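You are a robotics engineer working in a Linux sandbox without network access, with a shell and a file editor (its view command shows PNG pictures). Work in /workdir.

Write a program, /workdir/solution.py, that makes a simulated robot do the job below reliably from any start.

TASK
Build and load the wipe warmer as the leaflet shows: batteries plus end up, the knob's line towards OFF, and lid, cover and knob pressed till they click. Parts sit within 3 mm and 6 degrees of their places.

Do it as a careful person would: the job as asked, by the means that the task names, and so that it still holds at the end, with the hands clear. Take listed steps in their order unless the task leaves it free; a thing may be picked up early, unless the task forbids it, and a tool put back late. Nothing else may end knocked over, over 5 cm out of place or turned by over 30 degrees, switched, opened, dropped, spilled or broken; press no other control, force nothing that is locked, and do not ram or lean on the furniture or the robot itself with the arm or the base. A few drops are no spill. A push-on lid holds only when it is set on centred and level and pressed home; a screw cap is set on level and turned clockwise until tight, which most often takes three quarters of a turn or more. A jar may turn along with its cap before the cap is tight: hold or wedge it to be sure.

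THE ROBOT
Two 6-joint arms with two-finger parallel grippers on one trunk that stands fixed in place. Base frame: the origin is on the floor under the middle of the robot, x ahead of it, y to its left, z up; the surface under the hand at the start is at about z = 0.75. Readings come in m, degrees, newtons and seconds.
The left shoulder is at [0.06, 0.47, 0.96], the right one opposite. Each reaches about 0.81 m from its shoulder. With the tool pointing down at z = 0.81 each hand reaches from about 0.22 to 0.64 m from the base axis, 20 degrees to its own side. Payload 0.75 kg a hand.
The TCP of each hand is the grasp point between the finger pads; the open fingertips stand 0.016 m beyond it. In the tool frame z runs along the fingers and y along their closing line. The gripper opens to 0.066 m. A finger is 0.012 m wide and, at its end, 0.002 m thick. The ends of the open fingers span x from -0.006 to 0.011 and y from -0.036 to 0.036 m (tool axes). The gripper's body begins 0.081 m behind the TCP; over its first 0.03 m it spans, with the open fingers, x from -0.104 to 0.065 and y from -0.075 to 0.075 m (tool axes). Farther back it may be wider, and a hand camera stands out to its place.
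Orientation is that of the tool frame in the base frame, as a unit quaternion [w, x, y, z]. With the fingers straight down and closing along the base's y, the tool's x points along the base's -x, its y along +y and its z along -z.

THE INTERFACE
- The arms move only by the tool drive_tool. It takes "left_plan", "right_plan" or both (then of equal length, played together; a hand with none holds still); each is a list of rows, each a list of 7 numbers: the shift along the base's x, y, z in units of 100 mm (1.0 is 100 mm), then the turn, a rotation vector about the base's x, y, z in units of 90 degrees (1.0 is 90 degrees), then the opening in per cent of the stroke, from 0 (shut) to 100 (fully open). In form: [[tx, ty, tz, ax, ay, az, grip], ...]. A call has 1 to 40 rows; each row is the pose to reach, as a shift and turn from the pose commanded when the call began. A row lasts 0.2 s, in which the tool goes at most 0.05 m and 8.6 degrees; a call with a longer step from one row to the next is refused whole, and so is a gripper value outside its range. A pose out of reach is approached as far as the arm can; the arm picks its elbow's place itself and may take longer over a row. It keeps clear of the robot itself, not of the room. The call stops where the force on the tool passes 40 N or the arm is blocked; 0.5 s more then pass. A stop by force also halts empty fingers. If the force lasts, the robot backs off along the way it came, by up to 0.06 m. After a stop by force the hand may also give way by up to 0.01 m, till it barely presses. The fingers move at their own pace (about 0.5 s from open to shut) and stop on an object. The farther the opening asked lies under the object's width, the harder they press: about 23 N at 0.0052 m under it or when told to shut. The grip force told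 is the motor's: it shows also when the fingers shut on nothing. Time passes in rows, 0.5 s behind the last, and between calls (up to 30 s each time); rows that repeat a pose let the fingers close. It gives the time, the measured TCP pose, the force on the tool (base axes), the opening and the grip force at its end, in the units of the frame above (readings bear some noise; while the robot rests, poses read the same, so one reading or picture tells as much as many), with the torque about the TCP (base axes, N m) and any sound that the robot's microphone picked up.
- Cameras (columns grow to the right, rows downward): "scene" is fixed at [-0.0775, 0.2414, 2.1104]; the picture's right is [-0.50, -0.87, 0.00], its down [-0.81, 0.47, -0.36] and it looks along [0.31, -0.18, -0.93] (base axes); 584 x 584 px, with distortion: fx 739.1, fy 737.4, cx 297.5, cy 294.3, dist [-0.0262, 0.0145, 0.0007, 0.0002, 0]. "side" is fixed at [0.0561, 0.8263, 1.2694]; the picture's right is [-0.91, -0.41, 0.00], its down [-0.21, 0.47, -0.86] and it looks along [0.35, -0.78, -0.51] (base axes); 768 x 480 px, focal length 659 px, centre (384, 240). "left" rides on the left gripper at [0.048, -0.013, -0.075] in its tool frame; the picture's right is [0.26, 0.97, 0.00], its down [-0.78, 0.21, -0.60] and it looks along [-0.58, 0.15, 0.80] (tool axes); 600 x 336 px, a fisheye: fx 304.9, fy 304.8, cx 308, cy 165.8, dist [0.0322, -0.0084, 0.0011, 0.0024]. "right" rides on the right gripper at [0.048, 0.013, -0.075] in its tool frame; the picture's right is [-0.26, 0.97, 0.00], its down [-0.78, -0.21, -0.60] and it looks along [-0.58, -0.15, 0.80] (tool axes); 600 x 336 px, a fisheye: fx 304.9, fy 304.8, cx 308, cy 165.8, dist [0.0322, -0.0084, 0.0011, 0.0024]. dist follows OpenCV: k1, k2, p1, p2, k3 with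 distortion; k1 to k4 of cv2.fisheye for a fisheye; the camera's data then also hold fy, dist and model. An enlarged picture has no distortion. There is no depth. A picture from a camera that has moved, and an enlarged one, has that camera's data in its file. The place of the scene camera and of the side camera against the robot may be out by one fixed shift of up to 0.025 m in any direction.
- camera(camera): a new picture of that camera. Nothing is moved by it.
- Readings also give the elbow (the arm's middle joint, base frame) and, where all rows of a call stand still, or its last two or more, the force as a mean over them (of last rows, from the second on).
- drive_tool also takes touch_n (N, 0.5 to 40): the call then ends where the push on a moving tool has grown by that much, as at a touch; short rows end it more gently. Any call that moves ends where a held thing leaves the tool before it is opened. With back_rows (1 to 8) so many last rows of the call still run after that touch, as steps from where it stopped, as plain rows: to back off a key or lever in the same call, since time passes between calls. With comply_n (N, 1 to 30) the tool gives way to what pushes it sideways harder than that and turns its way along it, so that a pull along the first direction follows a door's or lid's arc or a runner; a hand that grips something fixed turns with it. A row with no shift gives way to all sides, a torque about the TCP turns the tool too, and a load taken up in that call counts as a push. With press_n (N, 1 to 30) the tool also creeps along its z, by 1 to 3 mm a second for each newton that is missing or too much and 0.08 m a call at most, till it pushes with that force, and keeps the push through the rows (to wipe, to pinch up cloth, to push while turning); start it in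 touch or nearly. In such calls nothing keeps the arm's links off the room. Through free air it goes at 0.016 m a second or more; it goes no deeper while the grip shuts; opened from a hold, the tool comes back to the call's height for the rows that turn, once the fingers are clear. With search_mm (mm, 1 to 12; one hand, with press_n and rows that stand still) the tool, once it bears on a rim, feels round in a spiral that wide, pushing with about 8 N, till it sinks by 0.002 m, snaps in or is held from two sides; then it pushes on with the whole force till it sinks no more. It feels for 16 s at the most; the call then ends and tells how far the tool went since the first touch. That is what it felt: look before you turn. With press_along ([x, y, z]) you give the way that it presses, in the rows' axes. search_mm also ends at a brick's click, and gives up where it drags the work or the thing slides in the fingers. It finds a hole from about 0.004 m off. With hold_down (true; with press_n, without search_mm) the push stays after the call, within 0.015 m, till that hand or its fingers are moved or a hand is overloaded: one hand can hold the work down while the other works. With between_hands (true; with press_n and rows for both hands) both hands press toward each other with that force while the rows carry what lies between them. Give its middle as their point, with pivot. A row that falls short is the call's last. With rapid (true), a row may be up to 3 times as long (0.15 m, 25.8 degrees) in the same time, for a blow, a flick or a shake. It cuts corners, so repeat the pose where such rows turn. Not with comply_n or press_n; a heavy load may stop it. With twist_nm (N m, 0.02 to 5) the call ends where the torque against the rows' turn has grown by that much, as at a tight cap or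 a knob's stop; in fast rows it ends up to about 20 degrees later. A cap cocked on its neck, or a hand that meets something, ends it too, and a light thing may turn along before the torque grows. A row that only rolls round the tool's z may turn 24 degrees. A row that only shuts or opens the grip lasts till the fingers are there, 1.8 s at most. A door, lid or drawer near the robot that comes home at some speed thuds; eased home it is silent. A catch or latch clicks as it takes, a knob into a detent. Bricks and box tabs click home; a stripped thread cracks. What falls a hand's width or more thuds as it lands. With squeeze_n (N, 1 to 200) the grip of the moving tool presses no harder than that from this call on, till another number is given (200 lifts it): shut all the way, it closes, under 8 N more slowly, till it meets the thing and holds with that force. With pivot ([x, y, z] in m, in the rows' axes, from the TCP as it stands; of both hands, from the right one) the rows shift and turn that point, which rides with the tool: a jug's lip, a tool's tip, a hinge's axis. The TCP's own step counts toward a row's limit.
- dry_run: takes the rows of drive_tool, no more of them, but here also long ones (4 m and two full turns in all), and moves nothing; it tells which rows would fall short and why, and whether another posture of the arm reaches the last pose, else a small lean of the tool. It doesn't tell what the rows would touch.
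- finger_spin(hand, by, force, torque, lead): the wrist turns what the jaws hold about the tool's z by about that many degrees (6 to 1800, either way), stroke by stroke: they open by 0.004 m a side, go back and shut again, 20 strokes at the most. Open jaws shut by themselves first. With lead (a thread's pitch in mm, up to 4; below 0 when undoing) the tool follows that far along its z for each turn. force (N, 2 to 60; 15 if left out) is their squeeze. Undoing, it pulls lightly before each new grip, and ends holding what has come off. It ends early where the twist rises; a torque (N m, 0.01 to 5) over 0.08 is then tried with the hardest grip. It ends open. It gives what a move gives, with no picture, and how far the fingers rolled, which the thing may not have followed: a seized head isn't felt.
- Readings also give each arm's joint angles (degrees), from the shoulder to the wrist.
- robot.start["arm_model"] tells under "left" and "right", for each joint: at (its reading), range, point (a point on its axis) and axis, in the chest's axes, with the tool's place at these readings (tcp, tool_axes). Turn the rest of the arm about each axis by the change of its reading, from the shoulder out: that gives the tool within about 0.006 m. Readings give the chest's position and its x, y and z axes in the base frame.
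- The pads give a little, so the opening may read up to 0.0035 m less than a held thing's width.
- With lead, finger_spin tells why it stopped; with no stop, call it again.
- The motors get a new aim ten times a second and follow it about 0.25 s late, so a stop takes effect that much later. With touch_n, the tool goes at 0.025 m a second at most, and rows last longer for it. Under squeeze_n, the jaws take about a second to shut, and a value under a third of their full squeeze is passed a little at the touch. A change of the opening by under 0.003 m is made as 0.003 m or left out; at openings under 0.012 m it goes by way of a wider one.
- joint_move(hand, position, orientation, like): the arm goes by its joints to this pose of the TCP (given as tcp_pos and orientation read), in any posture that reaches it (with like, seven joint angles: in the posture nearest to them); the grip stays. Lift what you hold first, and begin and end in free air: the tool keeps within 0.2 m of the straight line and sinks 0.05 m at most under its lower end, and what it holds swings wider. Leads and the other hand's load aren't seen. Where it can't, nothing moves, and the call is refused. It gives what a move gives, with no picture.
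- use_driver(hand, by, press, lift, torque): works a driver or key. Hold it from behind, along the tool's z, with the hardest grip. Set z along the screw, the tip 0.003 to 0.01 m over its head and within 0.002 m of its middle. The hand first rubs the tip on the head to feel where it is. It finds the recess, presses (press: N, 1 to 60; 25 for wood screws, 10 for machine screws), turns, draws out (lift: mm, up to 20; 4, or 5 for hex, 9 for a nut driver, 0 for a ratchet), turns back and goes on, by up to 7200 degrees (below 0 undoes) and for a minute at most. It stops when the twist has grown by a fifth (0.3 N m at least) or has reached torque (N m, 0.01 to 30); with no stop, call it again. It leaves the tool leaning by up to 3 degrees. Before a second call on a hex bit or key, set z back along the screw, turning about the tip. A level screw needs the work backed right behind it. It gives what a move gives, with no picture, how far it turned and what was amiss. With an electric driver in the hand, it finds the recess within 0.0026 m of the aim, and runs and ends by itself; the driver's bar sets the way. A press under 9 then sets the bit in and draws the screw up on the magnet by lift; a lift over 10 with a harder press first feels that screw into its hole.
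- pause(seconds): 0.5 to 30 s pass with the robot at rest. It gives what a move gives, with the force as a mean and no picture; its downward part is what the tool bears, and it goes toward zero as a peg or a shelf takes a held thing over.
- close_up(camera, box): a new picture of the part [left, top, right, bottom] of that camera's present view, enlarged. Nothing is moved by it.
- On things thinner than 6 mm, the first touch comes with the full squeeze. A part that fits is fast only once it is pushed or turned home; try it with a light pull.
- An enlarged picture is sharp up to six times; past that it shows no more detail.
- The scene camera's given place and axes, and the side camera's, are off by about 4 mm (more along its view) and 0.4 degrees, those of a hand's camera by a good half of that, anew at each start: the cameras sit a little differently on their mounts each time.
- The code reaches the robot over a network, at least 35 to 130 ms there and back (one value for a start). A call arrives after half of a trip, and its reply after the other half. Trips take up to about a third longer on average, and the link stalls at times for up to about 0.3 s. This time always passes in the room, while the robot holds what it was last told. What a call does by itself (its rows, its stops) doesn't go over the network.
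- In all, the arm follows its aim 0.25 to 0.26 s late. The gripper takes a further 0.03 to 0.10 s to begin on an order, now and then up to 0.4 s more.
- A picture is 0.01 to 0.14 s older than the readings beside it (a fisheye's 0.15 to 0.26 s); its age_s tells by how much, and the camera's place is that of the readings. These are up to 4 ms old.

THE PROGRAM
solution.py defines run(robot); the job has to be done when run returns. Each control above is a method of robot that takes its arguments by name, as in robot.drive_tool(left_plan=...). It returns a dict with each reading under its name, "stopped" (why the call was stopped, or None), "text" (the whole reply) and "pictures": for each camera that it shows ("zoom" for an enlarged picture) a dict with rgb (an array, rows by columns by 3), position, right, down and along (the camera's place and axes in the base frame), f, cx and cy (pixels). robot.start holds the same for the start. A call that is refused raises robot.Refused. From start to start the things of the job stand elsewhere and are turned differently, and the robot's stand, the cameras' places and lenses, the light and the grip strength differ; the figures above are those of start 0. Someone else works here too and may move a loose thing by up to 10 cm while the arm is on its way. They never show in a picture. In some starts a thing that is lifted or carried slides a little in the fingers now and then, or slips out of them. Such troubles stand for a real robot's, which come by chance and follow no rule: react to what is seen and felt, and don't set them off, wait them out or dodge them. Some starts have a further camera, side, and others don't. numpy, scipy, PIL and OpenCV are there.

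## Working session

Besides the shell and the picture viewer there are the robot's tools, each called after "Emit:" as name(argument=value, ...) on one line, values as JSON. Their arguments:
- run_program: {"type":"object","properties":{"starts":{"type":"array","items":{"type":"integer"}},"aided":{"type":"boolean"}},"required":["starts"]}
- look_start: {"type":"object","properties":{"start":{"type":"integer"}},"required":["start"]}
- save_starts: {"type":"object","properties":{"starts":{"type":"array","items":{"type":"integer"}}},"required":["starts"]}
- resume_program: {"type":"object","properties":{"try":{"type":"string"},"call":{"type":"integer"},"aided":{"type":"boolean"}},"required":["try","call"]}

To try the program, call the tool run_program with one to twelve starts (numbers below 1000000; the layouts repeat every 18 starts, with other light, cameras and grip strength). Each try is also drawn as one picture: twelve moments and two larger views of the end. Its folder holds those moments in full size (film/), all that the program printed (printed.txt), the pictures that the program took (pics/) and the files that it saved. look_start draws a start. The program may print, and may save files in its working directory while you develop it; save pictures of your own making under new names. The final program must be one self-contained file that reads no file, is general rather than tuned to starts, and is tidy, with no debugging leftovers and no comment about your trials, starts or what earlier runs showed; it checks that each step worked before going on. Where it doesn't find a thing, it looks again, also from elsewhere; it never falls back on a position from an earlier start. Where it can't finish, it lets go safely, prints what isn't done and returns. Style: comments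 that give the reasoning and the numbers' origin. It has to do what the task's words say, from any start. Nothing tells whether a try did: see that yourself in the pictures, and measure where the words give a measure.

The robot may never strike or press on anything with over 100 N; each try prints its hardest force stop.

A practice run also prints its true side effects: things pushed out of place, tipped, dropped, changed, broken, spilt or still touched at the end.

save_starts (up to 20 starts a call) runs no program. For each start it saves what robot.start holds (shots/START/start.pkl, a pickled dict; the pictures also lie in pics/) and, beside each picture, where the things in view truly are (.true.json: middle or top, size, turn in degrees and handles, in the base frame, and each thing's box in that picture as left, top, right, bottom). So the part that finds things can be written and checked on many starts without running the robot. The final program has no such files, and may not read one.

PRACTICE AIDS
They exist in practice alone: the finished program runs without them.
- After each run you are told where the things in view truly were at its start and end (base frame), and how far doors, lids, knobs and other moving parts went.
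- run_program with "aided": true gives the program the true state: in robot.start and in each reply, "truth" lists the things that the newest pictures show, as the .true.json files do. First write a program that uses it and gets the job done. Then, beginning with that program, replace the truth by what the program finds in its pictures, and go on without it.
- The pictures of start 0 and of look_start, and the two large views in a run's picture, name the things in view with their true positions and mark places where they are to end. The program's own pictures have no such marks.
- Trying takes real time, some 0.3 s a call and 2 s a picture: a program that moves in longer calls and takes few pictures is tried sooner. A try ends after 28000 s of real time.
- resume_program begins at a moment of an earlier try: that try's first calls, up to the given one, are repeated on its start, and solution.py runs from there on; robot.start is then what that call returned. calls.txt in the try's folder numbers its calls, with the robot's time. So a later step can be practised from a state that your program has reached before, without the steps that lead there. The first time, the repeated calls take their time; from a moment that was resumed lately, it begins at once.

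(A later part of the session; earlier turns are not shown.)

```bash
cd /workdir && cat src/a_base.py src/b_shape.py src/c_parts.py
```

```text
import copy
from dataclasses import dataclass, replace
from itertools import chain, product

import cv2
import numpy as np
from scipy.optimize import least_squares
from scipy.sparse import coo_matrix
from scipy.sparse.csgraph import dijkstra
from scipy.spatial import ConvexHull, cKDTree
from scipy.spatial.transform import Rotation

# ----------------------------------------------------------------------------
# Poses. Lengths are in mm, angles in degrees, poses are 4 x 4 matrices.
# ----------------------------------------------------------------------------

RAD = np.pi / 180
UP = np.array([0.0, 0.0, 1.0])


def shift(x=0.0, y=0.0, z=0.0):
    pose = np.eye(4)
    pose[:3, 3] = x, y, z
    return pose


def turn(x=0.0, y=0.0, z=0.0):
    """The turn by this rotation vector."""
    pose = np.eye(4)
    pose[:3, :3] = cv2.Rodrigues(np.array([x, y, z], float) * RAD)[0]
    return pose


def flat(x, y, z, yaw):
    """The pose of a thing that stands level."""
    return shift(x, y, z) @ turn(z=yaw)


def levelled(pose, z):
    return flat(*pose[:2, 3], z, yaw_of(pose))


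def inv(pose):
    out = np.eye(4)
    out[:3, :3] = pose[:3, :3].T
    out[:3, 3] = -out[:3, :3] @ pose[:3, 3]
    return out


def apply(pose, points):
    return np.asarray(points, float) @ pose[:3, :3].T + pose[:3, 3]


def moved(pose, step):
    """The pose after a shift (step[:3]) and a turn about its own origin (step[3:])."""
    out = turn(*step[3:]) @ pose
    out[:3, 3] = pose[:3, 3] + step[:3]
    return out


def between(start, end):
    """The step for which moved(start, step) is end."""
    spin = Rotation.from_matrix(end[:3, :3] @ start[:3, :3].T).as_rotvec(degrees=True)
    return np.concatenate([end[:3, 3] - start[:3, 3], spin])


def yaw_of(pose):
    return np.arctan2(pose[1, 0], pose[0, 0]) / RAD


def tilt_of(pose):
    return np.arccos(np.clip(pose[2, 2], -1, 1)) / RAD


def wrap(angle, period=360.0):
    return (angle + period / 2) % period - period / 2


def norm(vectors):
    return np.linalg.norm(vectors, axis=-1)


def unit(vectors):
    return vectors / np.maximum(norm(vectors), 1e-9)[..., None]


def spread(sigma, frame, pose):
    """A pose's errors as columns, where they are independent shifts and turns of another frame."""
    axes = frame[:3, :3]
    swing = np.cross(axes.T, pose[:3, 3] - frame[:3, 3]).T * RAD
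    return np.block([[axes, swing], [np.zeros((3, 3)), axes]]) * np.asarray(sigma, float)


class Trouble(Exception):
    """A step did not go as it should."""


# ----------------------------------------------------------------------------
# Shapes: the edges that a camera can see, and the blocks that hide them.
# ----------------------------------------------------------------------------

def outline(sx, sy, radius, step):
    """Points and outward normals round a rectangle with rounded corners."""
    points, normals = [], []
    corners = np.array([[1, 1], [-1, 1], [-1, -1], [1, -1]]) * [sx / 2 - radius, sy / 2 - radius]
    for k in range(4):
        out = np.array([np.cos(k * np.pi / 2), np.sin(k * np.pi / 2)])
        side = corners[k] - corners[k - 1]
        count = int(round(norm(side) / step))
        for i in range(count):
            points.append(corners[k - 1] + side * (i + 0.5) / count + radius * out)
            normals.append(out)
        count = int(round(radius * np.pi / 2 / step))
        for i in range(count):
            angle = (k + (i + 0.5) / count) * np.pi / 2
            normals.append(np.array([np.cos(angle), np.sin(angle)]))
            points.append(corners[k] + radius * normals[-1])
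    return np.array(points), np.array(normals)


class Shape:
    """A rigid thing, with its origin under the middle of its foot."""

    def __init__(self, size, step=2.5):
        self.size = np.array(size, float)
        self.middle = self.size * UP / 2
        self.step = step
        # An edge sample: point, tangent, normal of its side face, bevel,
        # +1 / -1 / 0 for a top edge / foot edge / mark, and weight.
        self.edges = np.zeros((0, 12))
        self.posts = []
        self.blocks = np.zeros((0, 2, 3))
        self.colour, self.spots = None, np.zeros((0, 3))
        self.pointer = None       # the shape of a line that alone tells how the thing is turned

    def paint(self, colour, z, places):
        """Spots on the top that show the thing's colour."""
        self.colour, self.spots = colour, np.array([(x, y, z) for x, y in places], float)

    def ring(self, sx, sy, radius, z, at=(0, 0), bevel=0.0, up=1, inner=False, weight=1.0, keep=None):
        """A level edge round a rounded rectangle (or a circle)."""
        points, normals = outline(sx, sy, radius, self.step)
        rows = np.zeros((len(points), 12))
        rows[:, :2] = points + at
        rows[:, 2] = z
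        rows[:, 3], rows[:, 4] = -normals[:, 1], normals[:, 0]
        rows[:, 6:8] = -normals if inner else normals
        rows[:, 9:] = bevel, up, weight
        if keep is not None:
            rows = rows[keep(rows[:, 0], rows[:, 1])]
        self.edges = np.vstack([self.edges, rows])

    def line(self, start, end, weight=1.0):
        start, end = np.array(start, float), np.array(end, float)
        count = max(1, int(round(norm(end - start) / self.step)))
        rows = np.zeros((count, 12))
        rows[:, :3] = start + np.outer((np.arange(count) + 0.5) / count, end - start)
        rows[:, 3:6] = unit(end - start)
        rows[:, 11] = weight
        self.edges = np.vstack([self.edges, rows])

    def corners(self, sx, sy, radius, z0, z1, at=(0, 0), weight=1.0):
        """Upright rounded corners; where they show as outline depends on the camera's place."""
        for quadrant in np.array(list(product((-1, 1), repeat=2))):
            foot = np.append(at + quadrant * (sx / 2 - radius, sy / 2 - radius), z0)
            self.posts.append((foot, quadrant, radius, z1 - z0, weight))

    def block(self, sx, sy, radius, z0, z1, at=(0, 0)):
        """Solid matter; rounded corners are filled with a few crossed boxes."""
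        for angle in (20, 45, 70) if radius > 2 else (45,):
            hx = sx / 2 - radius * (1 - np.cos(angle * RAD))
            hy = sy / 2 - radius * (1 - np.sin(angle * RAD))
            box = [[at[0] - hx, at[1] - hy, z0], [at[0] + hx, at[1] + hy, z1]]
            self.blocks = np.concatenate([self.blocks, [box]])

    def walls(self, sx, sy, radius, thick, z0, z1, at=(0, 0)):
        """Four walls round a hollow."""
        cut = 2 * min(radius, thick) * 0.7
        for side in (-1, 1):
            self.block(thick, sy - cut, 0, z0, z1, (at[0] + side * (sx - thick) / 2, at[1]))
            self.block(sx - cut, thick, 0, z0, z1, (at[0], at[1] + side * (sy - thick) / 2))

    def add(self, other, offset, weight=1.0):
        """Take in another shape, set at this offset."""
        edges = other.edges.copy()
        edges[:, :3] += offset
        edges[:, 11] *= weight
        self.edges = np.vstack([self.edges, edges])
        self.blocks = np.concatenate([self.blocks, other.blocks + offset])
        self.posts += [(foot + offset, *rest, share * weight) for foot, *rest, share in other.posts]

    def hides(self, points, eye, grow):
        """Which points the blocks, grown by so many mm, hide from the eye (all in own axes)."""
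        ray = eye - points
        ray[np.abs(ray) < 1e-6] = 1e-6
        low = (self.blocks[None, :, 0] - grow - points[:, None]) / ray[:, None]
        high = (self.blocks[None, :, 1] + grow - points[:, None]) / ray[:, None]
        enter, leave = np.minimum(low, high).max(2), np.maximum(low, high).min(2)
        return ((enter < leave) & (leave > 0) & (enter < 1)).any(1)

    def distance(self, points):
        """How far points (in own axes) are from the blocks and the room under them."""
        under, over = self.blocks[:, 0] - points[..., None, :], points[..., None, :] - self.blocks[:, 1]
        under[..., 2] = 0
        return norm(np.maximum(np.maximum(under, over), 0)).min(-1)

    def seen_from(self, eye):
        """Points, tangents and weights of the edges that show from there (in own axes)."""
        point, tangent, side = self.edges[:, :3], self.edges[:, 3:6], self.edges[:, 6:9]
        bevel, up, weight = self.edges[:, 9:].T
        top = np.outer(up, UP)
        sight = eye - point
        side_shows, top_shows = (side * sight).sum(1) > 0, (top * sight).sum(1) > 0
        bevel_shows = ((side + top) * sight).sum(1) > 0
        # A bevel has two edges. As an outline the outer one counts; between
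        # two faces that both show, its middle stands for both, with less weight.
        crease = side_shows & top_shows
        share = np.where(crease, 0.5, np.where(top_shows, bevel_shows, ~bevel_shows))
        exact = point - bevel[:, None] * (share[:, None] * top + (1 - share[:, None]) * side)
        parts = [(point, exact, tangent, np.where(crease & (bevel > 0.4), 0.4, 1.0) * weight)]
        for foot, quadrant, radius, height, post_weight in self.posts:
            towards = (eye - foot)[:2]
            half = np.arccos(min(1.0, radius / max(norm(towards), 1e-6)))
            for angle in np.arctan2(towards[1], towards[0]) + np.array([-half, half]):
                out = np.array([np.cos(angle), np.sin(angle), 0])
                if (out[:2] * quadrant >= 0).all():
                    post = foot + radius * out + np.outer(np.arange(self.step / 2, height, self.step), UP)
                    parts.append((post, post, np.tile(UP, (len(post), 1)), np.full(len(post), post_weight)))
        point, exact, tangent, weight = (np.concatenate(column) for column in zip(*parts))
        shows = ~self.hides(point, eye, -0.15)
        return exact[shows], tangent[shows], weight[shows]


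# ----------------------------------------------------------------------------
# The kit. Its sizes were measured in close pictures, to about 0.3 mm.
# ----------------------------------------------------------------------------

CAVITY_X = -38.0     # middle of the housing's cavity; the control block lies towards +x
CONTROL_X = 75.0
WELL_X = 35.1        # the tub's two wells lie this far either side of its middle
RIM_Z = 64.0
SHAFT_Y = -35.8
TRAY_FLOOR = 4.0


def housing_shape():
    shape = Shape((226, 116, 76))
    cavity, bay, shaft = (CAVITY_X, 0), (CONTROL_X, 20), (CONTROL_X, SHAFT_Y)
    shape.ring(150, 116, 9, RIM_Z, cavity, keep=lambda x, y: x < 35)
    shape.ring(76, 116, 0, RIM_Z, (CONTROL_X, 0), keep=lambda x, y: x > 38)
    shape.ring(133, 99, 0, 62.8, cavity, inner=True)
    shape.ring(136.2, 102.2, 0, RIM_Z, cavity, up=0, weight=0.5)
    shape.ring(226, 116, 8, 0, up=-1, bevel=0.5, weight=0.3)
    shape.corners(150, 116, 9, 5, 63, cavity, weight=0.6)
    shape.ring(36, 66.6, 3, 70, bay, bevel=0.7, weight=0.7)
    shape.ring(29.7, 60.8, 0, 70, bay, bevel=0.7, inner=True, weight=0.7)
    shape.ring(36, 66.6, 3, RIM_Z, bay, up=-1, weight=0.5)
    for y in (5, 35):
        shape.ring(27, 27, 13.5, RIM_Z, (CONTROL_X, y), inner=True)
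    shape.ring(8, 8, 4, 76, shaft, bevel=0.8)
    shape.corners(8, 8, 4, 65, 75, shaft)
    shape.walls(150, 116, 9, 8.3, 0, 62.7, cavity)
    shape.walls(150, 116, 9, 6.7, 0, RIM_Z, cavity)
    shape.block(226, 116, 9, 0, 8)
    shape.block(76, 116, 0, 0, RIM_Z, (CONTROL_X, 0))
    shape.walls(35.8, 66.4, 3, 2.8, 60, 70, bay)
    shape.block(7.6, 7.6, 3.8, 60, 76, shaft)
    shape.paint("white", RIM_Z, [(x, y) for x in (45, 105) for y in (-52, 0, 52)])
    return shape


def heater_shape():
    shape = Shape((131, 97, 26))
    shape.ring(131, 97, 4, 4, bevel=0.6)
    shape.ring(5, 60, 0, 26, bevel=1)
    shape.ring(5, 60, 0, 4, up=-1, weight=0.3)
    shape.corners(5, 60, 1, 4, 25)
    shape.block(131, 97, 4, 0, 4)
    shape.block(4.9, 59.9, 1, 0, 26)
    shape.paint("metal", 4, [(x, y) for x in (-50, -25, 25, 50) for y in (-35, 0, 35)])
    return shape


def tub_shape():
    shape = Shape((131, 97, 44))
    for well in ((-WELL_X, 0), (WELL_X, 0)):
        shape.ring(60.8, 97, 3, 44, well, keep=lambda x, y: abs(x) > 6)
        shape.ring(55, 91.3, 1, 42.8, well, inner=True)
        shape.ring(57.4, 93.7, 1, 44, well, up=0, weight=0.5)
        shape.ring(60.8, 97, 3, 0, well, bevel=0.5, up=-1, weight=0.5)
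        shape.corners(60.8, 97, 3, 1, 43, well)
        shape.walls(60.8, 97, 3, 2.8, 0, 42.7, well)
        shape.block(60.8, 97, 3, 0, 3, well)
    shape.block(12, 94, 0, 30, 44)
    shape.paint("purple", 44, [(x, y) for x in (-35, 0, 35) for y in (-30, 0, 30)])
    return shape


def stack_shape():
    shape = Shape((53, 89, 30))
    shape.ring(53, 89, 4, 30)
    shape.ring(53, 89, 4, 0, up=-1, weight=0.5)
    shape.corners(53, 89, 4, 1, 29)
    shape.block(52.9, 88.9, 4, 0, 30)
    # A press plate has the same outline; half of the spots lie where that has its hole.
    shape.paint("white", 30, [(k * x, k * y) for k in (1, 3.5) for x in (-4, 4) for y in (-10, 0, 10)])
    return shape


def plate_shape():
    shape = Shape((53, 89, 15), step=2)
    shape.ring(53, 89, 0, 3, bevel=0.3)
    shape.ring(22, 44, 5, 15, bevel=0.7)
    shape.ring(16, 38, 2.5, 15, bevel=0.7, inner=True)
    shape.ring(22, 44, 5, 3, up=-1, weight=0.3)
    shape.block(53, 89, 0, 0, 3)
    shape.walls(21.9, 43.9, 5, 2.9, 0, 15)
    shape.paint("metal", 3, [(x, y) for x in (-19, 19) for y in (-36, -12, 12, 36)])
    return shape


def lid_shape():
    shape = Shape((146, 112, 32))
    shape.ring(146, 112, 8, 10, bevel=0.7)
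    shape.ring(146, 112, 8, 6, bevel=0.7, up=-1)
    for x in (-35, 35):
        shape.ring(22, 48, 10, 11.5, (x, 0), up=0)
    shape.ring(12, 60, 2, 32, bevel=2, weight=0.5)
    shape.block(146, 112, 8, 6, 10)
    shape.block(11.9, 59.9, 2, 10, 32)
    shape.paint("purple", 10, [(x, y) for x in (-60, -16, 16, 60) for y in (-44, 0, 44)])
    return shape


def battery_shape():
    shape = Shape((26, 26, 50), step=1.5)
    shape.ring(26, 26, 13, 47.4, bevel=0.4)
    shape.ring(26, 26, 13, 33.8, up=0)        # the green band marks the plus end
    shape.ring(26, 26, 13, 0, up=-1, bevel=0.4)
    shape.ring(7, 7, 3.5, 50, bevel=0.5)
    shape.corners(26, 26, 13, 1, 47)
    shape.block(25.8, 25.8, 12.9, 0, 47.4)
    shape.paint("green", 42, outline(16, 16, 8, 6)[0])
    return shape


def cover_shape():
    shape = Shape((43, 74, 20), step=2)
    shape.ring(43, 74, 3, 20, bevel=1)
    shape.ring(43, 74, 3, 0, up=-1, bevel=0.3, weight=0.5)
    shape.corners(43, 74, 3, 1, 19)
    shape.block(42.9, 73.9, 3, 0, 20)
    shape.paint("purple", 20, [(x, y) for x in (-14, 0, 14) for y in (-28, -10, 10, 28)])
    return shape


def knob_shape():
    shape = Shape((28, 28, 18), step=1.2)
    shape.ring(26.1, 26.1, 13.05, 17.2)
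    shape.ring(28.6, 28.6, 14.3, 0, up=-1, weight=0.5)
    shape.corners(27.1, 27.1, 13.55, 2, 15, weight=0.5)
    shape.pointer = Shape(shape.size, step=0.5)
    for x in (-1.5, 1.5):                     # the white line points along the knob's -y
        shape.line((x, -1.7, 17.3), (x, -13.2, 17.3), weight=2)
        shape.pointer.line((x, -3, 17.3), (x, -12, 17.3), weight=8)
    shape.line((-1.2, -1.7, 17.3), (1.2, -1.7, 17.3), weight=2)
    shape.block(25.9, 25.9, 12.95, 0, 17.2)
    shape.paint("dark", 17.2, [(-8, -3), (8, -3), (-6, 6), (6, 6), (0, 4), (0, 9)])
    return shape


def tray_shape():
    shape = Shape((270, 300, 14), step=5)
    shape.ring(270, 300, 14, 13)
    shape.walls(269.9, 299.9, 14, 6, 0, 13)
    shape.block(268, 298, 14, 0, TRAY_FLOOR - 2)
    shape.paint("tray", 13, outline(262, 292, 14, 40)[0])
    return shape


def leaflet_shape():
    """A page that leans back by 30 degrees, towards +y; the origin is on its lower edge."""
    shape = Shape((420, 306, 265), step=8)
    corners = [(-210, 0, 1), (210, 0, 1), (210, 153, 265), (-210, 153, 265)]
    for k in range(4):
        shape.line(corners[k - 1], corners[k])
    for y in np.arange(5, 150, 10.0):
        shape.block(420, 10, 0, 0, (y - 5) * 265 / 153 + 0.5, (0, y))
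    shape.paint("white", 7, [(x, 4) for x in range(-200, 201, 40)])
    return shape


def table_shape():
    shape = Shape((3000, 3000, 0))
    shape.block(3000, 3000, 0, -30, -2)       # a little low, so that it hides no foot edge
    return shape


@dataclass(eq=False)
class Kind:
    name: str
    shape: Shape
    symmetry: float = 360.0    # it looks the same after this turn
    grips: tuple = ()          # (direction in its own frame, width) along which the fingers may close
    tips: float = 0.0          # height of the fingertips over its foot
    mouth: float = 0.0         # height of its foot over its seat where it meets its hole
    neck: float = 0.0          # how far under that the hole is narrowest
    drop: float = 0.0          # height of its foot over its seat where the fingers have to let go
    clicks: bool = False
    toppled: tuple = ()        # how else it may lie after a fall, and still be picked up


def round_grips(width):
    return tuple((direction, width) for direction in range(0, 180, 30))


TABLE = Kind("table", table_shape())
HOUSING = Kind("housing", housing_shape())
TRAY = Kind("tray", tray_shape(), 180)
LEAFLET = Kind("leaflet", leaflet_shape())
HEATER = Kind("heater plate", heater_shape(), 180, ((0, 5),), tips=9, mouth=56)
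TUB = Kind("twin tub", tub_shape(), 180, ((0, 15.2),), tips=27, mouth=52)
# No finger fits beside a stack or a battery in its well, so these slide the last bit.
STACK = Kind("wipe stack", stack_shape(), 180, ((0, 53),), tips=18.5, mouth=40, drop=32)
PLATE = Kind("press plate", plate_shape(), 180, ((0, 22), (90, 44)), tips=5.5, mouth=10)
LID = Kind("lid", lid_shape(), 180, ((0, 12),), tips=15, mouth=6, clicks=True)
BATTERY = Kind("battery", battery_shape(), 30, round_grips(26), tips=33, mouth=42, neck=6, drop=13,
               toppled=(shift(y=25, z=13) @ turn(x=90),))
COVER = Kind("battery cover", cover_shape(), 180, ((0, 43),), tips=7, mouth=6, clicks=True)
KNOB = Kind("knob", knob_shape(), 360, round_grips(27), tips=6, mouth=12, clicks=True)

# The leaflet's steps in their order, each with its seat in the housing. OFF is
# printed on the housing's -y side, so the knob sits with the housing's own yaw.
STEPS = (
    (HEATER, shift(CAVITY_X, 0, 8)),
    (TUB, shift(CAVITY_X, 0, 12)),
    (STACK, shift(CAVITY_X - WELL_X, 0, 15.5)),
    (STACK, shift(CAVITY_X + WELL_X, 0, 15.5)),
    (PLATE, shift(CAVITY_X - WELL_X, 0, 45.5)),
    (PLATE, shift(CAVITY_X + WELL_X, 0, 45.5)),
    (LID, shift(CAVITY_X, 0, 58)),
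    (BATTERY, shift(CONTROL_X, 5, 28)),
    (BATTERY, shift(CONTROL_X, 35, 28)),
    (COVER, shift(CONTROL_X, 20, RIM_Z)),
    (KNOB, shift(CONTROL_X, SHAFT_Y, RIM_Z)),
)
```

```bash
cd /workdir && cat src/d_vision.py src/e_search.py
```

```text
# ----------------------------------------------------------------------------
# Pictures, and fitting a shape's edges to them.
# ----------------------------------------------------------------------------

def camera_pose(picture):
    pose = np.eye(4)
    axes = np.array([picture["right"], picture["down"], picture["along"]], float).T
    pose[:3, :3] = Rotation.from_matrix(axes).as_matrix()
    pose[:3, 3] = np.asarray(picture["position"], float) * 1000
    return pose


class View:
    """An enlarged picture (so without distortion) and where its camera stands."""

    def __init__(self, picture, pose):
        self.rgb = np.ascontiguousarray(picture["rgb"])
        self.f = float(picture["f"])
        self.centre = np.array([picture["cx"], picture["cy"]], float) - 0.5
        self.pose = pose
        self.size = np.array(self.rgb.shape[1::-1])
        self.free = np.full(self.rgb.shape[:2], 255, np.uint8)    # 0 where the fingers are
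        self.smooth = cv2.GaussianBlur(self.rgb.astype(np.float32), (0, 0), 0.9)
        self.gx = cv2.Scharr(self.smooth, cv2.CV_32F, 1, 0, scale=1 / 32)
        self.gy = cv2.Scharr(self.smooth, cv2.CV_32F, 0, 1, scale=1 / 32)
        self.grain = float(np.median(norm(self.gx[::4, ::4])))

    def project(self, points):
        """Pixels and depths of points given in the base frame."""
        local = apply(inv(self.pose), points)
        depth = np.maximum(local[..., 2], 1e-3)
        return self.centre + self.f * local[..., :2] / depth[..., None], depth

    def shows(self, pixels, margin=3):
        inside = ((pixels > margin) & (pixels < self.size - 1 - margin)).all(-1)
        spot = np.where(inside[..., None], pixels, 0).round().astype(int)
        return inside & (self.free[spot[..., 1], spot[..., 0]] > 0)

    def hidden(self, points, others, grow=1.2):
        """Which points lie behind the other things, given as (shape, pose)."""
        gone = np.zeros(len(points), bool)
        for shape, pose in others:
            back = inv(pose)
            gone |= shape.hides(apply(back, points), apply(back, self.pose[:3, 3]), grow)
        return gone


def sample(image, pixels):
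    """Bilinear values of an image at an array of pixels."""
    grid = pixels.reshape(len(pixels), -1, 2).astype(np.float32)
    values = cv2.remap(image, grid, None, cv2.INTER_LINEAR, borderMode=cv2.BORDER_CONSTANT)
    return values.reshape(pixels.shape[:-1] + image.shape[2:])


class Edges:
    """The edge samples of a shape that a view should show at some pose."""

    def __init__(self, view, shape, pose, others=()):
        own, tangent, weight = shape.seen_from(apply(inv(pose), view.pose[:3, 3]))
        points = apply(pose, own)
        pixel, depth = view.project(points)
        along = view.project(apply(pose, own + tangent))[0] - pixel
        keep = (depth > 15) & view.shows(pixel)
        keep[keep] = ~view.hidden(points[keep], others)
        # Samples closer than some 4 pixels see the same grain, so they share their weight.
        weight = weight * np.minimum(1, norm(along) * shape.step / 4)
        self.view, self.own, self.pixel, self.weight = view, own[keep], pixel[keep], weight[keep]
        self.along = unit(along[keep])
        self.across = self.along[:, ::-1] * (-1, 1)

    def strength(self, reach):
        """How strong a parallel edge is at each whole pixel within reach, across each sample."""
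        view = self.view
        across = np.arange(-reach, reach + 1)[None, :, None, None] * self.across[:, None, None]
        along = np.array([-2.0, 0.0, 2.0])[None, None, :, None] * self.along[:, None, None]
        spots = self.pixel[:, None, None] + across + along
        gx, gy = sample(view.gx, spots).mean(2), sample(view.gy, spots).mean(2)
        nx, ny = self.across[:, 0, None, None], self.across[:, 1, None, None]
        strength = norm(gx * nx + gy * ny) - 1.5 * norm(gy * nx - gx * ny)
        return strength * view.shows(spots[:, :, 1], 1)

    def candidates(self, reach, count=4):
        """Offsets (pixels) and merits (0 to 1) of the strongest edges near each sample."""
        strength = self.strength(reach + 1)
        before, here, after = strength[:, :-2], strength[:, 1:-1], strength[:, 2:]
        floor = 0.4 + 0.8 * self.view.grain
        peak = np.where((here > before) & (here >= after) & (here > floor), here - floor, 0)
        fine = 0.5 * (before - after) / np.minimum(before - 2 * here + after, -1e-6)
        best = np.argsort(-peak, axis=1)[:, :count]
        peak = np.take_along_axis(peak, best, 1)
        offset = best - reach + np.clip(np.take_along_axis(fine, best, 1), -0.5, 0.5)
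        merit = peak / (peak + floor) * np.sqrt(peak / np.maximum(peak[:, :1], 1e-6))
        return offset, merit

    def pull(self, pose, offset, merit, width):
        """Normal equations for a step of the pose towards these candidates, and the weight that found one."""
        view, points = self.view, apply(pose, self.own)
        pixel, depth = view.project(points)
        miss = offset - ((pixel - self.pixel) * self.across).sum(1)[:, None]
        pull = merit * np.exp(-0.5 * (miss / width) ** 2)
        total = pull.sum(1)
        miss = (pull * miss).sum(1) / np.maximum(total, 1e-9)
        weight = self.weight * total / (total + 0.25) / (1.5 * width) ** 2
        lean = ((pixel - view.centre) * self.across).sum(1)
        slope = np.column_stack([self.across * view.f, -lean]) / depth[:, None] @ view.pose[:3, :3].T
        jacobian = np.hstack([slope, np.cross(points - pose[:3, 3], slope) * RAD])
        return (jacobian.T @ (weight[:, None] * jacobian), jacobian.T @ (weight * miss),
                float(self.weight @ np.minimum(1, total / 0.4)))


class Fit:
    """A pose, the share of its edges that were found, and its information matrix."""

    def __init__(self, pose, score=0.0, support=0.0, information=None):
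        self.pose, self.score, self.support = pose, score, support
        self.information = np.zeros((6, 6)) if information is None else information

    @property
    def merit(self):
        return self.support * self.score


def fit_edges(views, shape, guess, errors, others=(), reaches=(10, 5, 3), start=None):
    """Pull a shape's edges onto those in the pictures.

    errors tells how far the pose may lie from the guess (see spread). Each
    sample is drawn to the nearby edges by a bell curve that narrows from
    round to round, so stray edges lose their pull.
    """
    prior = np.linalg.inv(errors @ errors.T)
    pose = guess if start is None else start
    for reach in reaches:
        seen = [edges for edges in (Edges(view, shape, pose, others) for view in views) if len(edges.own) >= 8]
        if not seen:
            return Fit(pose)
        candidates = [edges.candidates(reach) for edges in seen]
        for width in np.geomspace(0.6 * reach, max(0.9, 0.25 * reach), 5):
            pulls = [edges.pull(pose, *near, width) for edges, near in zip(seen, candidates)]
            information, wanted, support = map(sum, zip(*pulls))
            pose = moved(pose, np.linalg.solve(information + prior, wanted + prior @ between(pose, guess)))
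    return Fit(pose, support / sum(edges.weight.sum() for edges in seen), support, information)


def best_fit(views, shape, guess, errors, others=(), tries=8, reaches=(20, 10, 5, 3)):
    """The best of several fits from starts scattered round the guess; a clear one ends the search."""
    scatter = np.random.default_rng(0).normal(size=(tries, 6))
    best, best_merit = Fit(guess), -np.inf
    for k in range(tries):
        start = moved(guess, errors @ scatter[k] * (k > 0))
        if k % 4 == 3:
            start = moved(best.pose, errors @ scatter[k] / 3)
        fit = fit_edges(views, shape, guess, errors, others, reaches, start)
        strain = norm(np.linalg.solve(errors, between(guess, fit.pose)))
        merit = fit.merit - 0.3 * strain ** 2
        if merit > best_merit:
            best, best_merit = fit, merit
        if best.score > 0.88:
            break
    return best


def by_pointer(view, shape, pose):
    """The pose, turned to the direction of the shape's pointer. The line's place is left free, for
    an error of 0.3 mm in the middle of a knob would make 2 degrees of it."""
    if shape.pointer is None:
        return pose
    errors = spread((2, 0.05, 0.05, 0.02, 0.02, 40), pose @ shift(*shape.pointer.edges[:, :3].mean(0)), pose)
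    line = fit_edges([view], shape.pointer, pose, errors, reaches=(4, 3, 3))
    return pose @ turn(z=yaw_of(inv(pose) @ line.pose)) if line.score > 0.7 else pose


# ----------------------------------------------------------------------------
# Searching a picture for things whose places are not known.
# ----------------------------------------------------------------------------

# Middle and half width of each colour in ln(red / green), ln(blue / green) and
# brightness. They are about twice as wide as the light makes them vary.
COLOURS = {"white": ((0.0, 0.04, 220), (0.14, 0.2, 90)),
           "metal": ((-0.03, 0.08, 175), (0.11, 0.18, 100)),
           "purple": ((0.1, 0.6, 140), (0.2, 0.24, 120)),
           "green": ((-0.75, -0.45, 130), (0.35, 0.25, 100)),
           "dark": ((-0.02, 0.11, 75), (0.09, 0.12, 45)),
           "tray": ((-0.24, -0.02, 75), (0.13, 0.22, 70))}


def likeness(rgb, colour):
    """1 for pixels that have the colour, falling to 0 at twice its width."""
    red, green, blue = np.moveaxis(np.log(rgb + 8), -1, 0)
    features = red - green, blue - green, rgb.max(-1)
    away = [np.abs(feature - middle) / half for feature, middle, half in zip(features, *COLOURS[colour])]
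    return np.clip(2 - np.max(away, axis=0), 0, 1)


def edge_maps(view, pixels):
    """For eight directions across an edge, whether there is one within so many pixels."""
    floor, maps = 0.8 + view.grain, []
    for angle in np.arange(8) * np.pi / 8:
        nx, ny = np.float32(np.cos(angle)), np.float32(np.sin(angle))
        strength = norm(view.gx * nx + view.gy * ny) - 1.5 * norm(view.gy * nx - view.gx * ny)
        strength = np.maximum(strength - floor, 0)
        maps.append(widen(strength / (strength + 2 * floor), pixels))
    return maps


def widen(image, pixels):
    size = 2 * int(pixels / 2 + 0.5) + 1
    return cv2.GaussianBlur(cv2.dilate(image, np.ones((size, size), np.uint8)), (0, 0), max(0.5, pixels / 2))


def scan(view, shape, places, turns, step):
    """Rough merits of the shape at each turn and place; edges are tried only where the colour suits."""
    middle = places.mean(0)
    pixels = step * view.f / view.project(middle)[1]
    colours, edges = widen(likeness(view.smooth, shape.colour), pixels / 2), edge_maps(view, pixels / 2)
    local = apply(inv(view.pose), places).astype(np.float32)

    def read(image, chosen, offsets):
        points = local[chosen, None] + (offsets @ view.pose[:3, :3]).astype(np.float32)
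        return sample(image, np.float32(view.centre) + np.float32(view.f) * points[..., :2] / points[..., 2:])

    merits = np.zeros((len(turns), len(places)))
    for merit, pose in zip(merits, turns):
        colour = read(colours, slice(None), apply(pose, shape.spots)).mean(1)
        chosen = np.flatnonzero(colour > 0.55)
        if len(chosen) == 0:
            continue
        own, tangent, weight = shape.seen_from(apply(inv(pose), view.pose[:3, 3] - middle))
        some = np.unique(np.linspace(0, len(own) - 1, 80).astype(int))
        offsets, weight = apply(pose, own[some]), weight[some] / weight[some].sum()
        along = (view.project(middle + offsets + apply(pose, tangent[some]))[0]
                 - view.project(middle + offsets)[0])
        direction = np.round(np.arctan2(along[:, 0], -along[:, 1]) / (np.pi / 8)).astype(int) % 8
        for k in np.unique(direction):
            merit[chosen] += read(edges[k], chosen, offsets[direction == k]) @ weight[direction == k]
        merit *= colour
    return merits


def search(view, kind, middle, half, others=(), count=4, lying=np.eye(4), sigma_z=3.0):
    """Fits for the likeliest places of a thing whose foot is as high as the middle of a window."""
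    shape = kind.shape
    radius = norm(shape.size[:2]) / 2
    step = max(3.0, radius / 25)
    places = np.array([(x, y, 0) for x in np.arange(-half[0], half[0] + 1, step)
                       for y in np.arange(-half[1], half[1] + 1, step)]) + middle
    places = places[view.shows(view.project(places)[0])]
    if len(places) == 0:
        return []
    period = kind.symmetry if tilt_of(lying) < 1 else 360
    yaws = np.linspace(0, period, int(period * RAD * radius / step) + 1, endpoint=False)
    turns = [turn(z=yaw) @ lying for yaw in yaws]
    merits = scan(view, shape, places, turns, step)
    fits = []
    for _ in range(8 * count):
        k, i = np.unravel_index(merits.argmax(), merits.shape)
        if merits[k, i] < 0.15 or len(fits) == count:
            break
        alike = np.abs(wrap(yaws - yaws[k], period)) * RAD * radius < 3 * step
        merits[np.ix_(alike | (radius < 25), norm(places - places[i]) < 3 * step)] = 0
        guess = shift(*places[i]) @ turns[k]
        if view.hidden(apply(guess, shape.spots), others).mean() < 0.5:
            errors = spread((step, step, sigma_z, 0.3, 0.3, 2 * step / radius / RAD), shift(*places[i]), guess)
            fits.append(judged([view], shape, fit_edges([view], shape, guess, errors, others, (6, 3))))
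    return fits


def judged(views, shape, fit):
    """The fit, its score lowered as far as no view shows the thing's colour."""
    colour = max(likeness(sample(view.smooth, view.project(apply(fit.pose, shape.spots))[0]), shape.colour).mean()
                 for view in views)
    fit.score *= min(1.0, colour / 0.75)
    return fit


def hunt(views, kind, middle, half, others):
    """Like search, for a part that was moved or has fallen, and so may lie askew or on something.

    One view tells distance and tilt poorly. So what each shows is slid along
    its line of sight and tilted until it suits all of them.
    """
    shape, fits = kind.shape, []
    roughs = [(view, rough) for view, height, lying in product(views, (4, 24, 44, 64), (np.eye(4),) + kind.toppled)
              for rough in search(view, kind, middle + height * UP, (half, half), others, 3, lying)]
    for view, rough in sorted(roughs, key=lambda find: -find[1].score)[:16]:
        centre = apply(rough.pose, shape.middle)
        errors = spread((3, 3, 0, 14, 14, 6), shift(*centre), rough.pose)
        errors[:3, 2] = 14 * unit(centre - view.pose[:3, 3])
        fits.append(judged(views, shape, best_fit(views, shape, rough.pose, errors, others, 24, (16, 8, 5, 3))))
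    return fits
```

```bash
cd /workdir && cat src/g_kin.py src/h_hand.py src/i_arm.py
```

```text
# ----------------------------------------------------------------------------
# The arm's kinematics. Joints: base, shoulder, elbow, roll, pitch, spin.
# ----------------------------------------------------------------------------

DOWN = turn(y=180)                 # fingers straight down, closing along the base's y
JOINT_AXES = (2, 1, 1, 2, 1, 2)    # each joint's axis in its own link's frame
# Shoulder to wrist is 606 mm at full stretch. These leave the elbow bent by 30, 20 and 15 degrees.
EASY_STRETCH = 585.0
WORK_STRETCH = 597.0
FREE_STRETCH = 601.0
MOST_SPIN = 162.0                  # the joint ends at 175, and its reading may be 6 out


class Chain:
    """Forward and inverse kinematics, with the link lengths of the robot's arm model."""

    def __init__(self, start, side):
        model = start["arm_model"][side]
        point = np.array(model["point"] + [model["tcp"]]) * 1000
        self.shoulder = np.round(np.array(start["chest position"]) * 1000 + point[1])
        self.upper = norm(point[3] - point[1])
        self.fore = norm(point[5] - point[3])
        self.hand = norm(point[7] - point[5])
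        # The upper arm is cranked: its line leans by this much at a reading of 0.
        rise = point[3] - point[1]
        ahead = np.cross(model["axis"][1], UP)
        self.crank = np.arctan2(rise @ ahead, rise[2]) / RAD - model["at"][1]
        # The left arm reads its base, roll and spin joints the other way round.
        mirror = np.sign(model["axis"][0][2])
        self.signs = np.array([mirror, 1, 1, mirror, 1, mirror])
        elbow = self.upper * np.array([np.sin(self.crank * RAD), 0, np.cos(self.crank * RAD)])
        self.links = [self.shoulder, np.zeros(3), elbow, self.fore * UP, np.zeros(3), np.zeros(3)]

    def frames(self, joints):
        """The frames of the six joints and of the tool."""
        pose, frames = np.eye(4), []
        for link, axis, angle in zip(self.links, JOINT_AXES, joints):
            pose = pose @ shift(*link) @ turn(*np.eye(3)[axis] * angle)
            frames.append(pose)
        return frames + [pose @ shift(z=self.hand)]

    def tool(self, joints):
        return self.frames(joints)[-1]

    def jacobian(self, joints):
        """The tool's shift (mm) and turn (degrees) for a degree of each joint."""
        *frames, tool = self.frames(joints)
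        axes = np.array([frame[:3, axis] for frame, axis in zip(frames, JOINT_AXES)])
        levers = tool[:3, 3] - np.array([frame[:3, 3] for frame in frames])
        return np.hstack([np.cross(axes, levers) * RAD, axes]).T

    def wrist(self, tool):
        """The wrist's place, seen from the shoulder."""
        return tool[..., :3, 3] - self.hand * tool[..., :3, 2] - self.shoulder

    def solve(self, tool):
        """Joint angles for tool poses (elbow up, wrist bent down); stretched if out of reach."""
        wrist = self.wrist(tool)
        cosine = (norm(wrist) ** 2 - self.upper ** 2 - self.fore ** 2) / (2 * self.upper * self.fore)
        bend = np.arccos(np.clip(cosine, -1, 1))
        lean = np.arctan2(norm(wrist[..., :2]), wrist[..., 2]) - np.arctan2(
            self.fore * np.sin(bend), self.upper + self.fore * np.cos(bend))
        out = unit(wrist * (1, 1, 0))
        along = out * np.sin(lean + bend)[..., None] + UP * np.cos(lean + bend)[..., None]
        left = np.cross(UP, out)
        rest = np.stack([np.cross(left, along), left, along], -2) @ tool[..., :3, :3]
        angles = np.stack([np.arctan2(out[..., 1], out[..., 0]), lean, bend,
                           np.arctan2(rest[..., 1, 2], rest[..., 0, 2]),
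                           np.arccos(np.clip(rest[..., 2, 2], -1, 1)),
                           np.arctan2(rest[..., 2, 1], -rest[..., 2, 0])], -1)
        return angles / RAD + (0, -self.crank, self.crank, 0, 0, 0)

    def strain(self, tool):
        """How awkward tool poses are: 0 at ease, 2 or 3 at a limit, infinite beyond it."""
        stretch = norm(self.wrist(tool))
        joints = self.solve(tool)
        shoulder, pitch, spin = joints[..., 1], joints[..., 4], np.abs(joints[..., 5]) / MOST_SPIN
        within = (200 < stretch) & (stretch < WORK_STRETCH) & (20 < pitch) & (pitch < 115) & (shoulder < 66)
        cost = np.exp(np.minimum(stretch - EASY_STRETCH, 20) / 7) / 2
        cost += spin ** 2 + spin ** 16 + (joints[..., 3] / 90) ** 4
        return np.where(within & (spin < 1), cost, np.inf)

    def within_reach(self, tool):
        """The pose, drawn in level towards the shoulder as far as need be."""
        wrist = self.wrist(tool)
        excess = norm(wrist[:2]) - np.sqrt(FREE_STRETCH ** 2 - wrist[2] ** 2)
        return shift(*-max(0.0, excess) * unit(wrist[:2])) @ tool


# ----------------------------------------------------------------------------
# The hand, in the tool frame. The fingers were measured in the hand cameras'
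# pictures; the rest follows the robot's description.
# ----------------------------------------------------------------------------

FULL_OPENING = 66.0
TIP = np.array([4.3, 0.0, 16.0])     # midway between the fingertips
TIP_WIDTH = 9.4
FINGER_GAP = 8.0                     # each finger's distance from a thing before it is gripped
PARTING_GAP = 3.5                    # and after it is let go


def finger_points(profile, opening):
    """Points (x, depth behind the inner face, z) on both fingers. The inner faces toe in."""
    x, depth, z = np.array(profile, float).T
    y = opening / 2 + depth + 0.11 * (TIP[2] - z)
    return np.array([np.column_stack([x, side * y, z]) for side in (-1, 1)])


# A finger is a wedge, which stands on a rounded root.
WEDGE = [(-0.4, 0, 16), (9, 0, 16), (-0.4, 2.8, 16), (9, 2.8, 16),
         (-20, 0, -38), (20.3, 0, -38), (-20, 20, -38), (20.3, 20, -38)]
ROOT = [(x, depth, z) for depth in (0, 22)
        for x, z in ((-20, -38), (20.3, -38), (27.5, -46), (29, -51), (10, -70), (-34, -70))]
# The crisp lines of a finger: its end, its two flanks and the window in it.
FINGER_LINES = [((9, 0, 16), (-0.35, 0, 16)), ((-0.35, 0, 16), (-14.75, 0, -24)),
                ((9, 2.83, 16), (16, 14, -19)), ((3.14, 0, -0.9), (6.74, 0, -20.9)),
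                ((3.14, 0, -0.9), (-3.86, 0, -20.9))]


def finger_shape(opening):
    shape = Shape((0, 0, 0), step=1.2)
    for line in FINGER_LINES:
        for start, end in finger_points(line, opening):
            shape.line(start, end)
    return shape


def hand_points(opening):
    """Points on the hand's underside, and the room to be kept round each."""
    wedge = np.array(WEDGE, float)
    rungs = [wedge[:4] + share * (wedge[4:] - wedge[:4]) for share in (0, 0.15, 0.35, 0.6, 1)]
    fingers = finger_points(np.vstack(rungs + [ROOT]), opening).reshape(-1, 3)
    camera = [(x, y, -68) for x in (35, 50, 66) for y in (-30, -15, 0, 15, 30)]
    rail = [(x, y, -81) for x in (-25, 0, 25) for y in (-75, -55, -35, 35, 55, 75)]
    bracket = [(x, y, -94) for x in (-108, -88, -68, -48) for y in (-30, 0, 30)]
    body = np.array(camera + rail + bracket, float)
    return np.vstack([fingers, body]), np.repeat([0.5, 6.0], [len(fingers), len(body)])


def grasp_pose(spot, direction, lean=0.0, cant=0.0):
    """The tool with its tips at a spot, closing along a direction; it leans about that line and cants across."""
    pads = shift(*spot + 3 * UP) @ turn(z=direction - 90) @ DOWN
    return pads @ turn(x=cant) @ turn(y=lean) @ shift(*3 * UP - TIP)


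def room(tools, opening, obstacles):
    """The least spare room of the hand at each tool pose, among (shape, pose) obstacles."""
    points, margins = hand_points(opening)
    spare = np.full(tools.shape[:-2], 50.0)
    for shape, pose in obstacles:
        own = inv(pose) @ tools
        if norm(own[..., :2, 3]).min() < norm(shape.size[:2]) / 2 + 170:
            spots = points @ np.swapaxes(own[..., :3, :3], -1, -2) + own[..., None, :3, 3]
            spare = np.minimum(spare, (shape.distance(spots) - margins).min(-1))
    return spare


# ----------------------------------------------------------------------------
# One arm. Its poses are the true ones: the readings corrected by the joints'
# offsets, which are found anew from the hand camera's pictures.
# ----------------------------------------------------------------------------

WIDE_BOX = [60, 0, 540, 160]       # of a hand camera's picture: the fingers and all that is under them
STIFFNESS = np.array([45, 220, 220, 15, 50, 8]) * RAD     # N m a degree, from pressing on a table
ROW_MM, ROW_DEGREES = 34.0, 6.0    # under the limits of 50 and 8.6, with room for the slack


def slack(radius):
    """Where friction leaves each joint against its aim after moving up (first row) or down.

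    The shoulder bears the arm's weight, so its share grows with the tool's distance.
    """
    far = (radius - 350) / 200
    return np.array([[-0.28, 0.28 + 0.27 * far, 0.0, -0.16, -0.1, -0.22],
                     [0.3, 1.42 + 0.75 * far, 0.93, 0.18, 0.17, 0.33]])


class Arm:
    def __init__(self, robot, side):
        self.robot, self.side = robot, side
        self.chain = Chain(robot.start, side)
        self.offsets = np.zeros(6)
        self.slack_error = np.zeros((2, 6))
        self.opening = FULL_OPENING        # as asked for; width is as read
        self.heard = ""
        self.read(robot.start)
        self.command, self.adrift = self.chain.tool(self.joints), True     # adrift: the command is a guess
        self.given_mount = inv(self.command) @ camera_pose(robot.start["pictures"][side])
        self.mount = self.given_mount
        # Over the robot's own platform the arm hides nothing and is clear of the other one.
        # The way there leads through the gate, round the arm's own base.
        inward = -np.sign(self.chain.shoulder[1])
        self.rest = flat(*self.chain.shoulder + (-80, 225 * inward, 60), 110 * inward) @ DOWN
        self.gate = flat(*self.chain.shoulder + (190, 215 * inward, 40), 48 * inward) @ DOWN

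    def read(self, reply):
        joints = np.array(reply[self.side + "_joint angles"])[[0, 1, 3, 4, 5, 6]] * self.chain.signs
        # The angles are rounded to 0.1 degree, or 1 mm; the tool's place is read ten times finer.
        miss = np.array(reply[self.side + "_tcp_pos"]) * 1000 - self.chain.tool(joints)[:3, 3]
        self.joints = joints + np.linalg.pinv(self.chain.jacobian(joints)[:3]) @ miss
        self.width = reply[self.side + "_grip_width"] * 1000
        self.force = np.array(reply[self.side + "_wrist_force"], float)

    @property
    def tool(self):
        return self.chain.tool(self.joints + self.offsets)

    def send(self, aims):
        """Play rows of joint aims. Rows count from the pose last commanded, so that is kept."""
        for first in range(0, len(aims), 40):
            poses = [self.chain.tool(aim) for aim in aims[first:first + 40]]
            rows = [[*map(float, between(self.command, pose) / np.repeat([100, 90], 3)),
                     float(100 * self.opening / FULL_OPENING)] for pose in poses]
            try:
                reply = self.robot.drive_tool(**{self.side + "_plan": rows})
            except self.robot.Refused as refusal:
                raise Trouble(f"a move was refused: {refusal}") from refusal
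            self.read(reply)
            self.heard += "".join(line for line in reply["text"].splitlines() if line.startswith("heard"))
            self.command = poses[-1]
            if reply["stopped"] or "commanded pose is now the measured" in reply["text"]:
                self.command, self.adrift = self.chain.tool(self.joints), True
            if reply["stopped"]:
                raise Trouble(reply["stopped"])

    def follow(self, path, push=0.0, free=True):
        """Go through the poses, each joint aimed ahead by its friction, bearing down by push (N)."""
        wanted = np.vstack([self.joints, self.chain.solve(np.array(path)) - self.offsets])
        count = len(wanted)
        aims = []
        for k, (joints, load) in enumerate(zip(wanted, np.broadcast_to(push, count))):
            travel = wanted[min(k + 2, count - 1)] - wanted[max(k - 3, 0)]
            way = np.clip(travel / 0.12, -1, 1)
            share = np.array([1 + way, 1 - way]) / 2
            radius = norm(self.chain.tool(joints)[:2, 3] - self.chain.shoulder[:2])
            torque = -load * self.chain.jacobian(joints)[2] / RAD / 1000
            aims.append(joints - (share * (slack(radius) + self.slack_error)).sum(0) + torque / STIFFNESS)
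        self.send(self.lead_in(aims[0]) + aims[1:] + aims[-1:])
        if free:
            self.slack_error += 0.2 * share * np.clip(self.joints - wanted[-1], -0.4, 0.4)

    def haul(self, goal):
        """Drag a load. The soft joints pull only by trailing their aims, so most of that lead is kept."""
        lead = self.chain.solve(self.command) - self.joints
        self.send(self.lead_in(self.chain.solve(self.chain.within_reach(goal)) - self.offsets + 0.9 * lead, 7))

    def lead_in(self, aim, pace=ROW_MM):
        """Rows from the present command to this aim."""
        step = between(self.command, self.chain.tool(aim))
        count = int(max(norm(step[:3]) / pace, norm(step[3:]) / ROW_DEGREES)) + 1
        return list(np.linspace(self.chain.solve(self.command), aim, count + 1)[1:])

    def line(self, start, end, pace=ROW_MM):
        """Poses along a straight line, eased in and out. The wrist turns the way its joints allow."""
        first, last = self.chain.solve(start), self.chain.solve(end)
        shares = np.linspace(0, 1, 9)
        samples = [self.chain.tool(first + share * (last - first)) for share in shares]
        turning = 8 * max(norm(between(a, b)[3:]) for a, b in zip(samples, samples[1:]))
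        length = max(norm(end[:3, 3] - start[:3, 3]) / pace, turning / ROW_DEGREES)
        speeds = np.array([0.4] + [1.0] * int(np.ceil(length - 0.8)) + [0.4])
        path = []
        for share in np.cumsum(speeds) / speeds.sum():
            pose = self.chain.tool(first + share * (last - first))
            pose[:3, 3] = start[:3, 3] + share * (end[:3, 3] - start[:3, 3])
            path.append(self.chain.within_reach(pose))
        return path

    def go(self, *poses, pace=ROW_MM, **options):
        stops = [self.tool] + [self.chain.within_reach(pose) for pose in poses]
        self.follow([pose for a, b in zip(stops, stops[1:]) for pose in self.line(a, b, pace)], **options)

    @property
    def parked(self):
        return norm(between(self.tool, self.rest)[:3]) < 80

    def raised(self, pose, level):
        """The pose with its fingertips brought up to a level, as a list; empty if they are there already."""
        rise = level - apply(pose, TIP)[2]
        return [shift(z=rise) @ pose] if rise > 4 else []

    def travel(self, goal, level):
        """Up to a level, across and down."""
        first = [self.gate] if self.parked else self.raised(self.tool, level)
        self.go(*first, *self.raised(goal, level), goal)

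    def park(self, level):
        if not self.parked:
            self.go(*self.raised(self.tool, level), self.gate, self.rest)
            if self.adrift:
                self.go_to_rest()

    def settle(self, pose, point, tolerance, tries=4):
        """Correct the pose until a point of the tool frame is within tolerance; height counts half."""
        for attempt in range(tries + 1):
            miss = (apply(self.tool, point) - apply(pose, point)) * (1, 1, 0.5)
            if norm(miss) < tolerance or attempt == tries:
                return norm(miss)
            self.go(pose)

    def grip(self, opening):
        """Move the fingers; at 0 they squeeze whatever is between them."""
        self.opening = min(opening, FULL_OPENING)
        self.send([self.chain.solve(self.command)] * 2)

    def straddle(self, above, goal, width):
        """Come down the last stretch with the fingers either side of a thing."""
        self.opening = min(FULL_OPENING, width + 2 * FINGER_GAP)
        self.go(above, goal, pace=10)
        if self.settle(goal, TIP, 1.5, tries=2) > 3.5:
            raise Trouble("the fingers did not get to their place")

    def seize(self, width):
        self.grip(0)
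        if not self.holds(width):
            raise Trouble(f"the fingers closed to {self.width:.1f} mm, not to {width:.1f}")

    def holds(self, width):
        """The pads give by up to 3.5 mm."""
        return self.opening == 0 and -3.6 < self.width - width < 2.5

    def release(self, rise):
        """Take the load off, open a little and go up."""
        self.follow([self.tool] * 2, free=False)
        self.grip(self.width + 1.5 + 2 * PARTING_GAP)
        self.go(shift(z=rise) @ self.tool, pace=10)

    def press(self, pushes, enough):
        """Bear down harder and harder until enough() is true; tell whether it came true."""
        for push in pushes:
            if enough():
                break
            try:
                self.follow([self.tool] * 3, push=push, free=False)
            except Trouble:
                break
            dev(None, 'push', None, push, self.force, self.width)  #DEV
        return enough()

    def clicked(self):
        return any(sound in self.heard for sound in ("click", "snap"))

    def go_to_rest(self):
        """A move by the joints to the resting pose also makes the commanded pose known."""
        try:
            reply = self.robot.joint_move(
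                hand=self.side, position=list(map(float, self.rest[:3, 3] / 1000)),
                orientation=list(map(float, np.roll(Rotation.from_matrix(self.rest[:3, :3]).as_quat(), 1))),
                like=list(map(float, np.insert(self.chain.solve(self.rest) * self.chain.signs, 2, 0))))
        except self.robot.Refused:
            self.go(self.rest)
        else:
            self.read(reply)
            self.adrift = bool(reply["stopped"])
            self.command = self.chain.tool(self.joints) if self.adrift else self.rest

    def look(self, box=WIDE_BOX):
        """The hand camera's view, taken at rest, with the fingers masked."""
        for _ in range(3):
            picture = self.robot.close_up(camera=self.side, box=box)["pictures"]["zoom"]
            drift = between(self.chain.tool(self.joints) @ self.given_mount, camera_pose(picture))
            if norm(drift * np.repeat([1, 2], 3)) < 1.0:
                break
            self.read(self.robot.pause(seconds=0.5))
        view = View(picture, self.tool @ self.mount)
        for profile in (WEDGE, ROOT):
            for finger in finger_points(profile, self.width):
                hull = cv2.convexHull(view.project(apply(self.tool, finger))[0].round().astype(np.int32))
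                cv2.fillConvexPoly(view.free, hull, 0)
                cv2.polylines(view.free, [hull], True, 0, 9)
        return view
```

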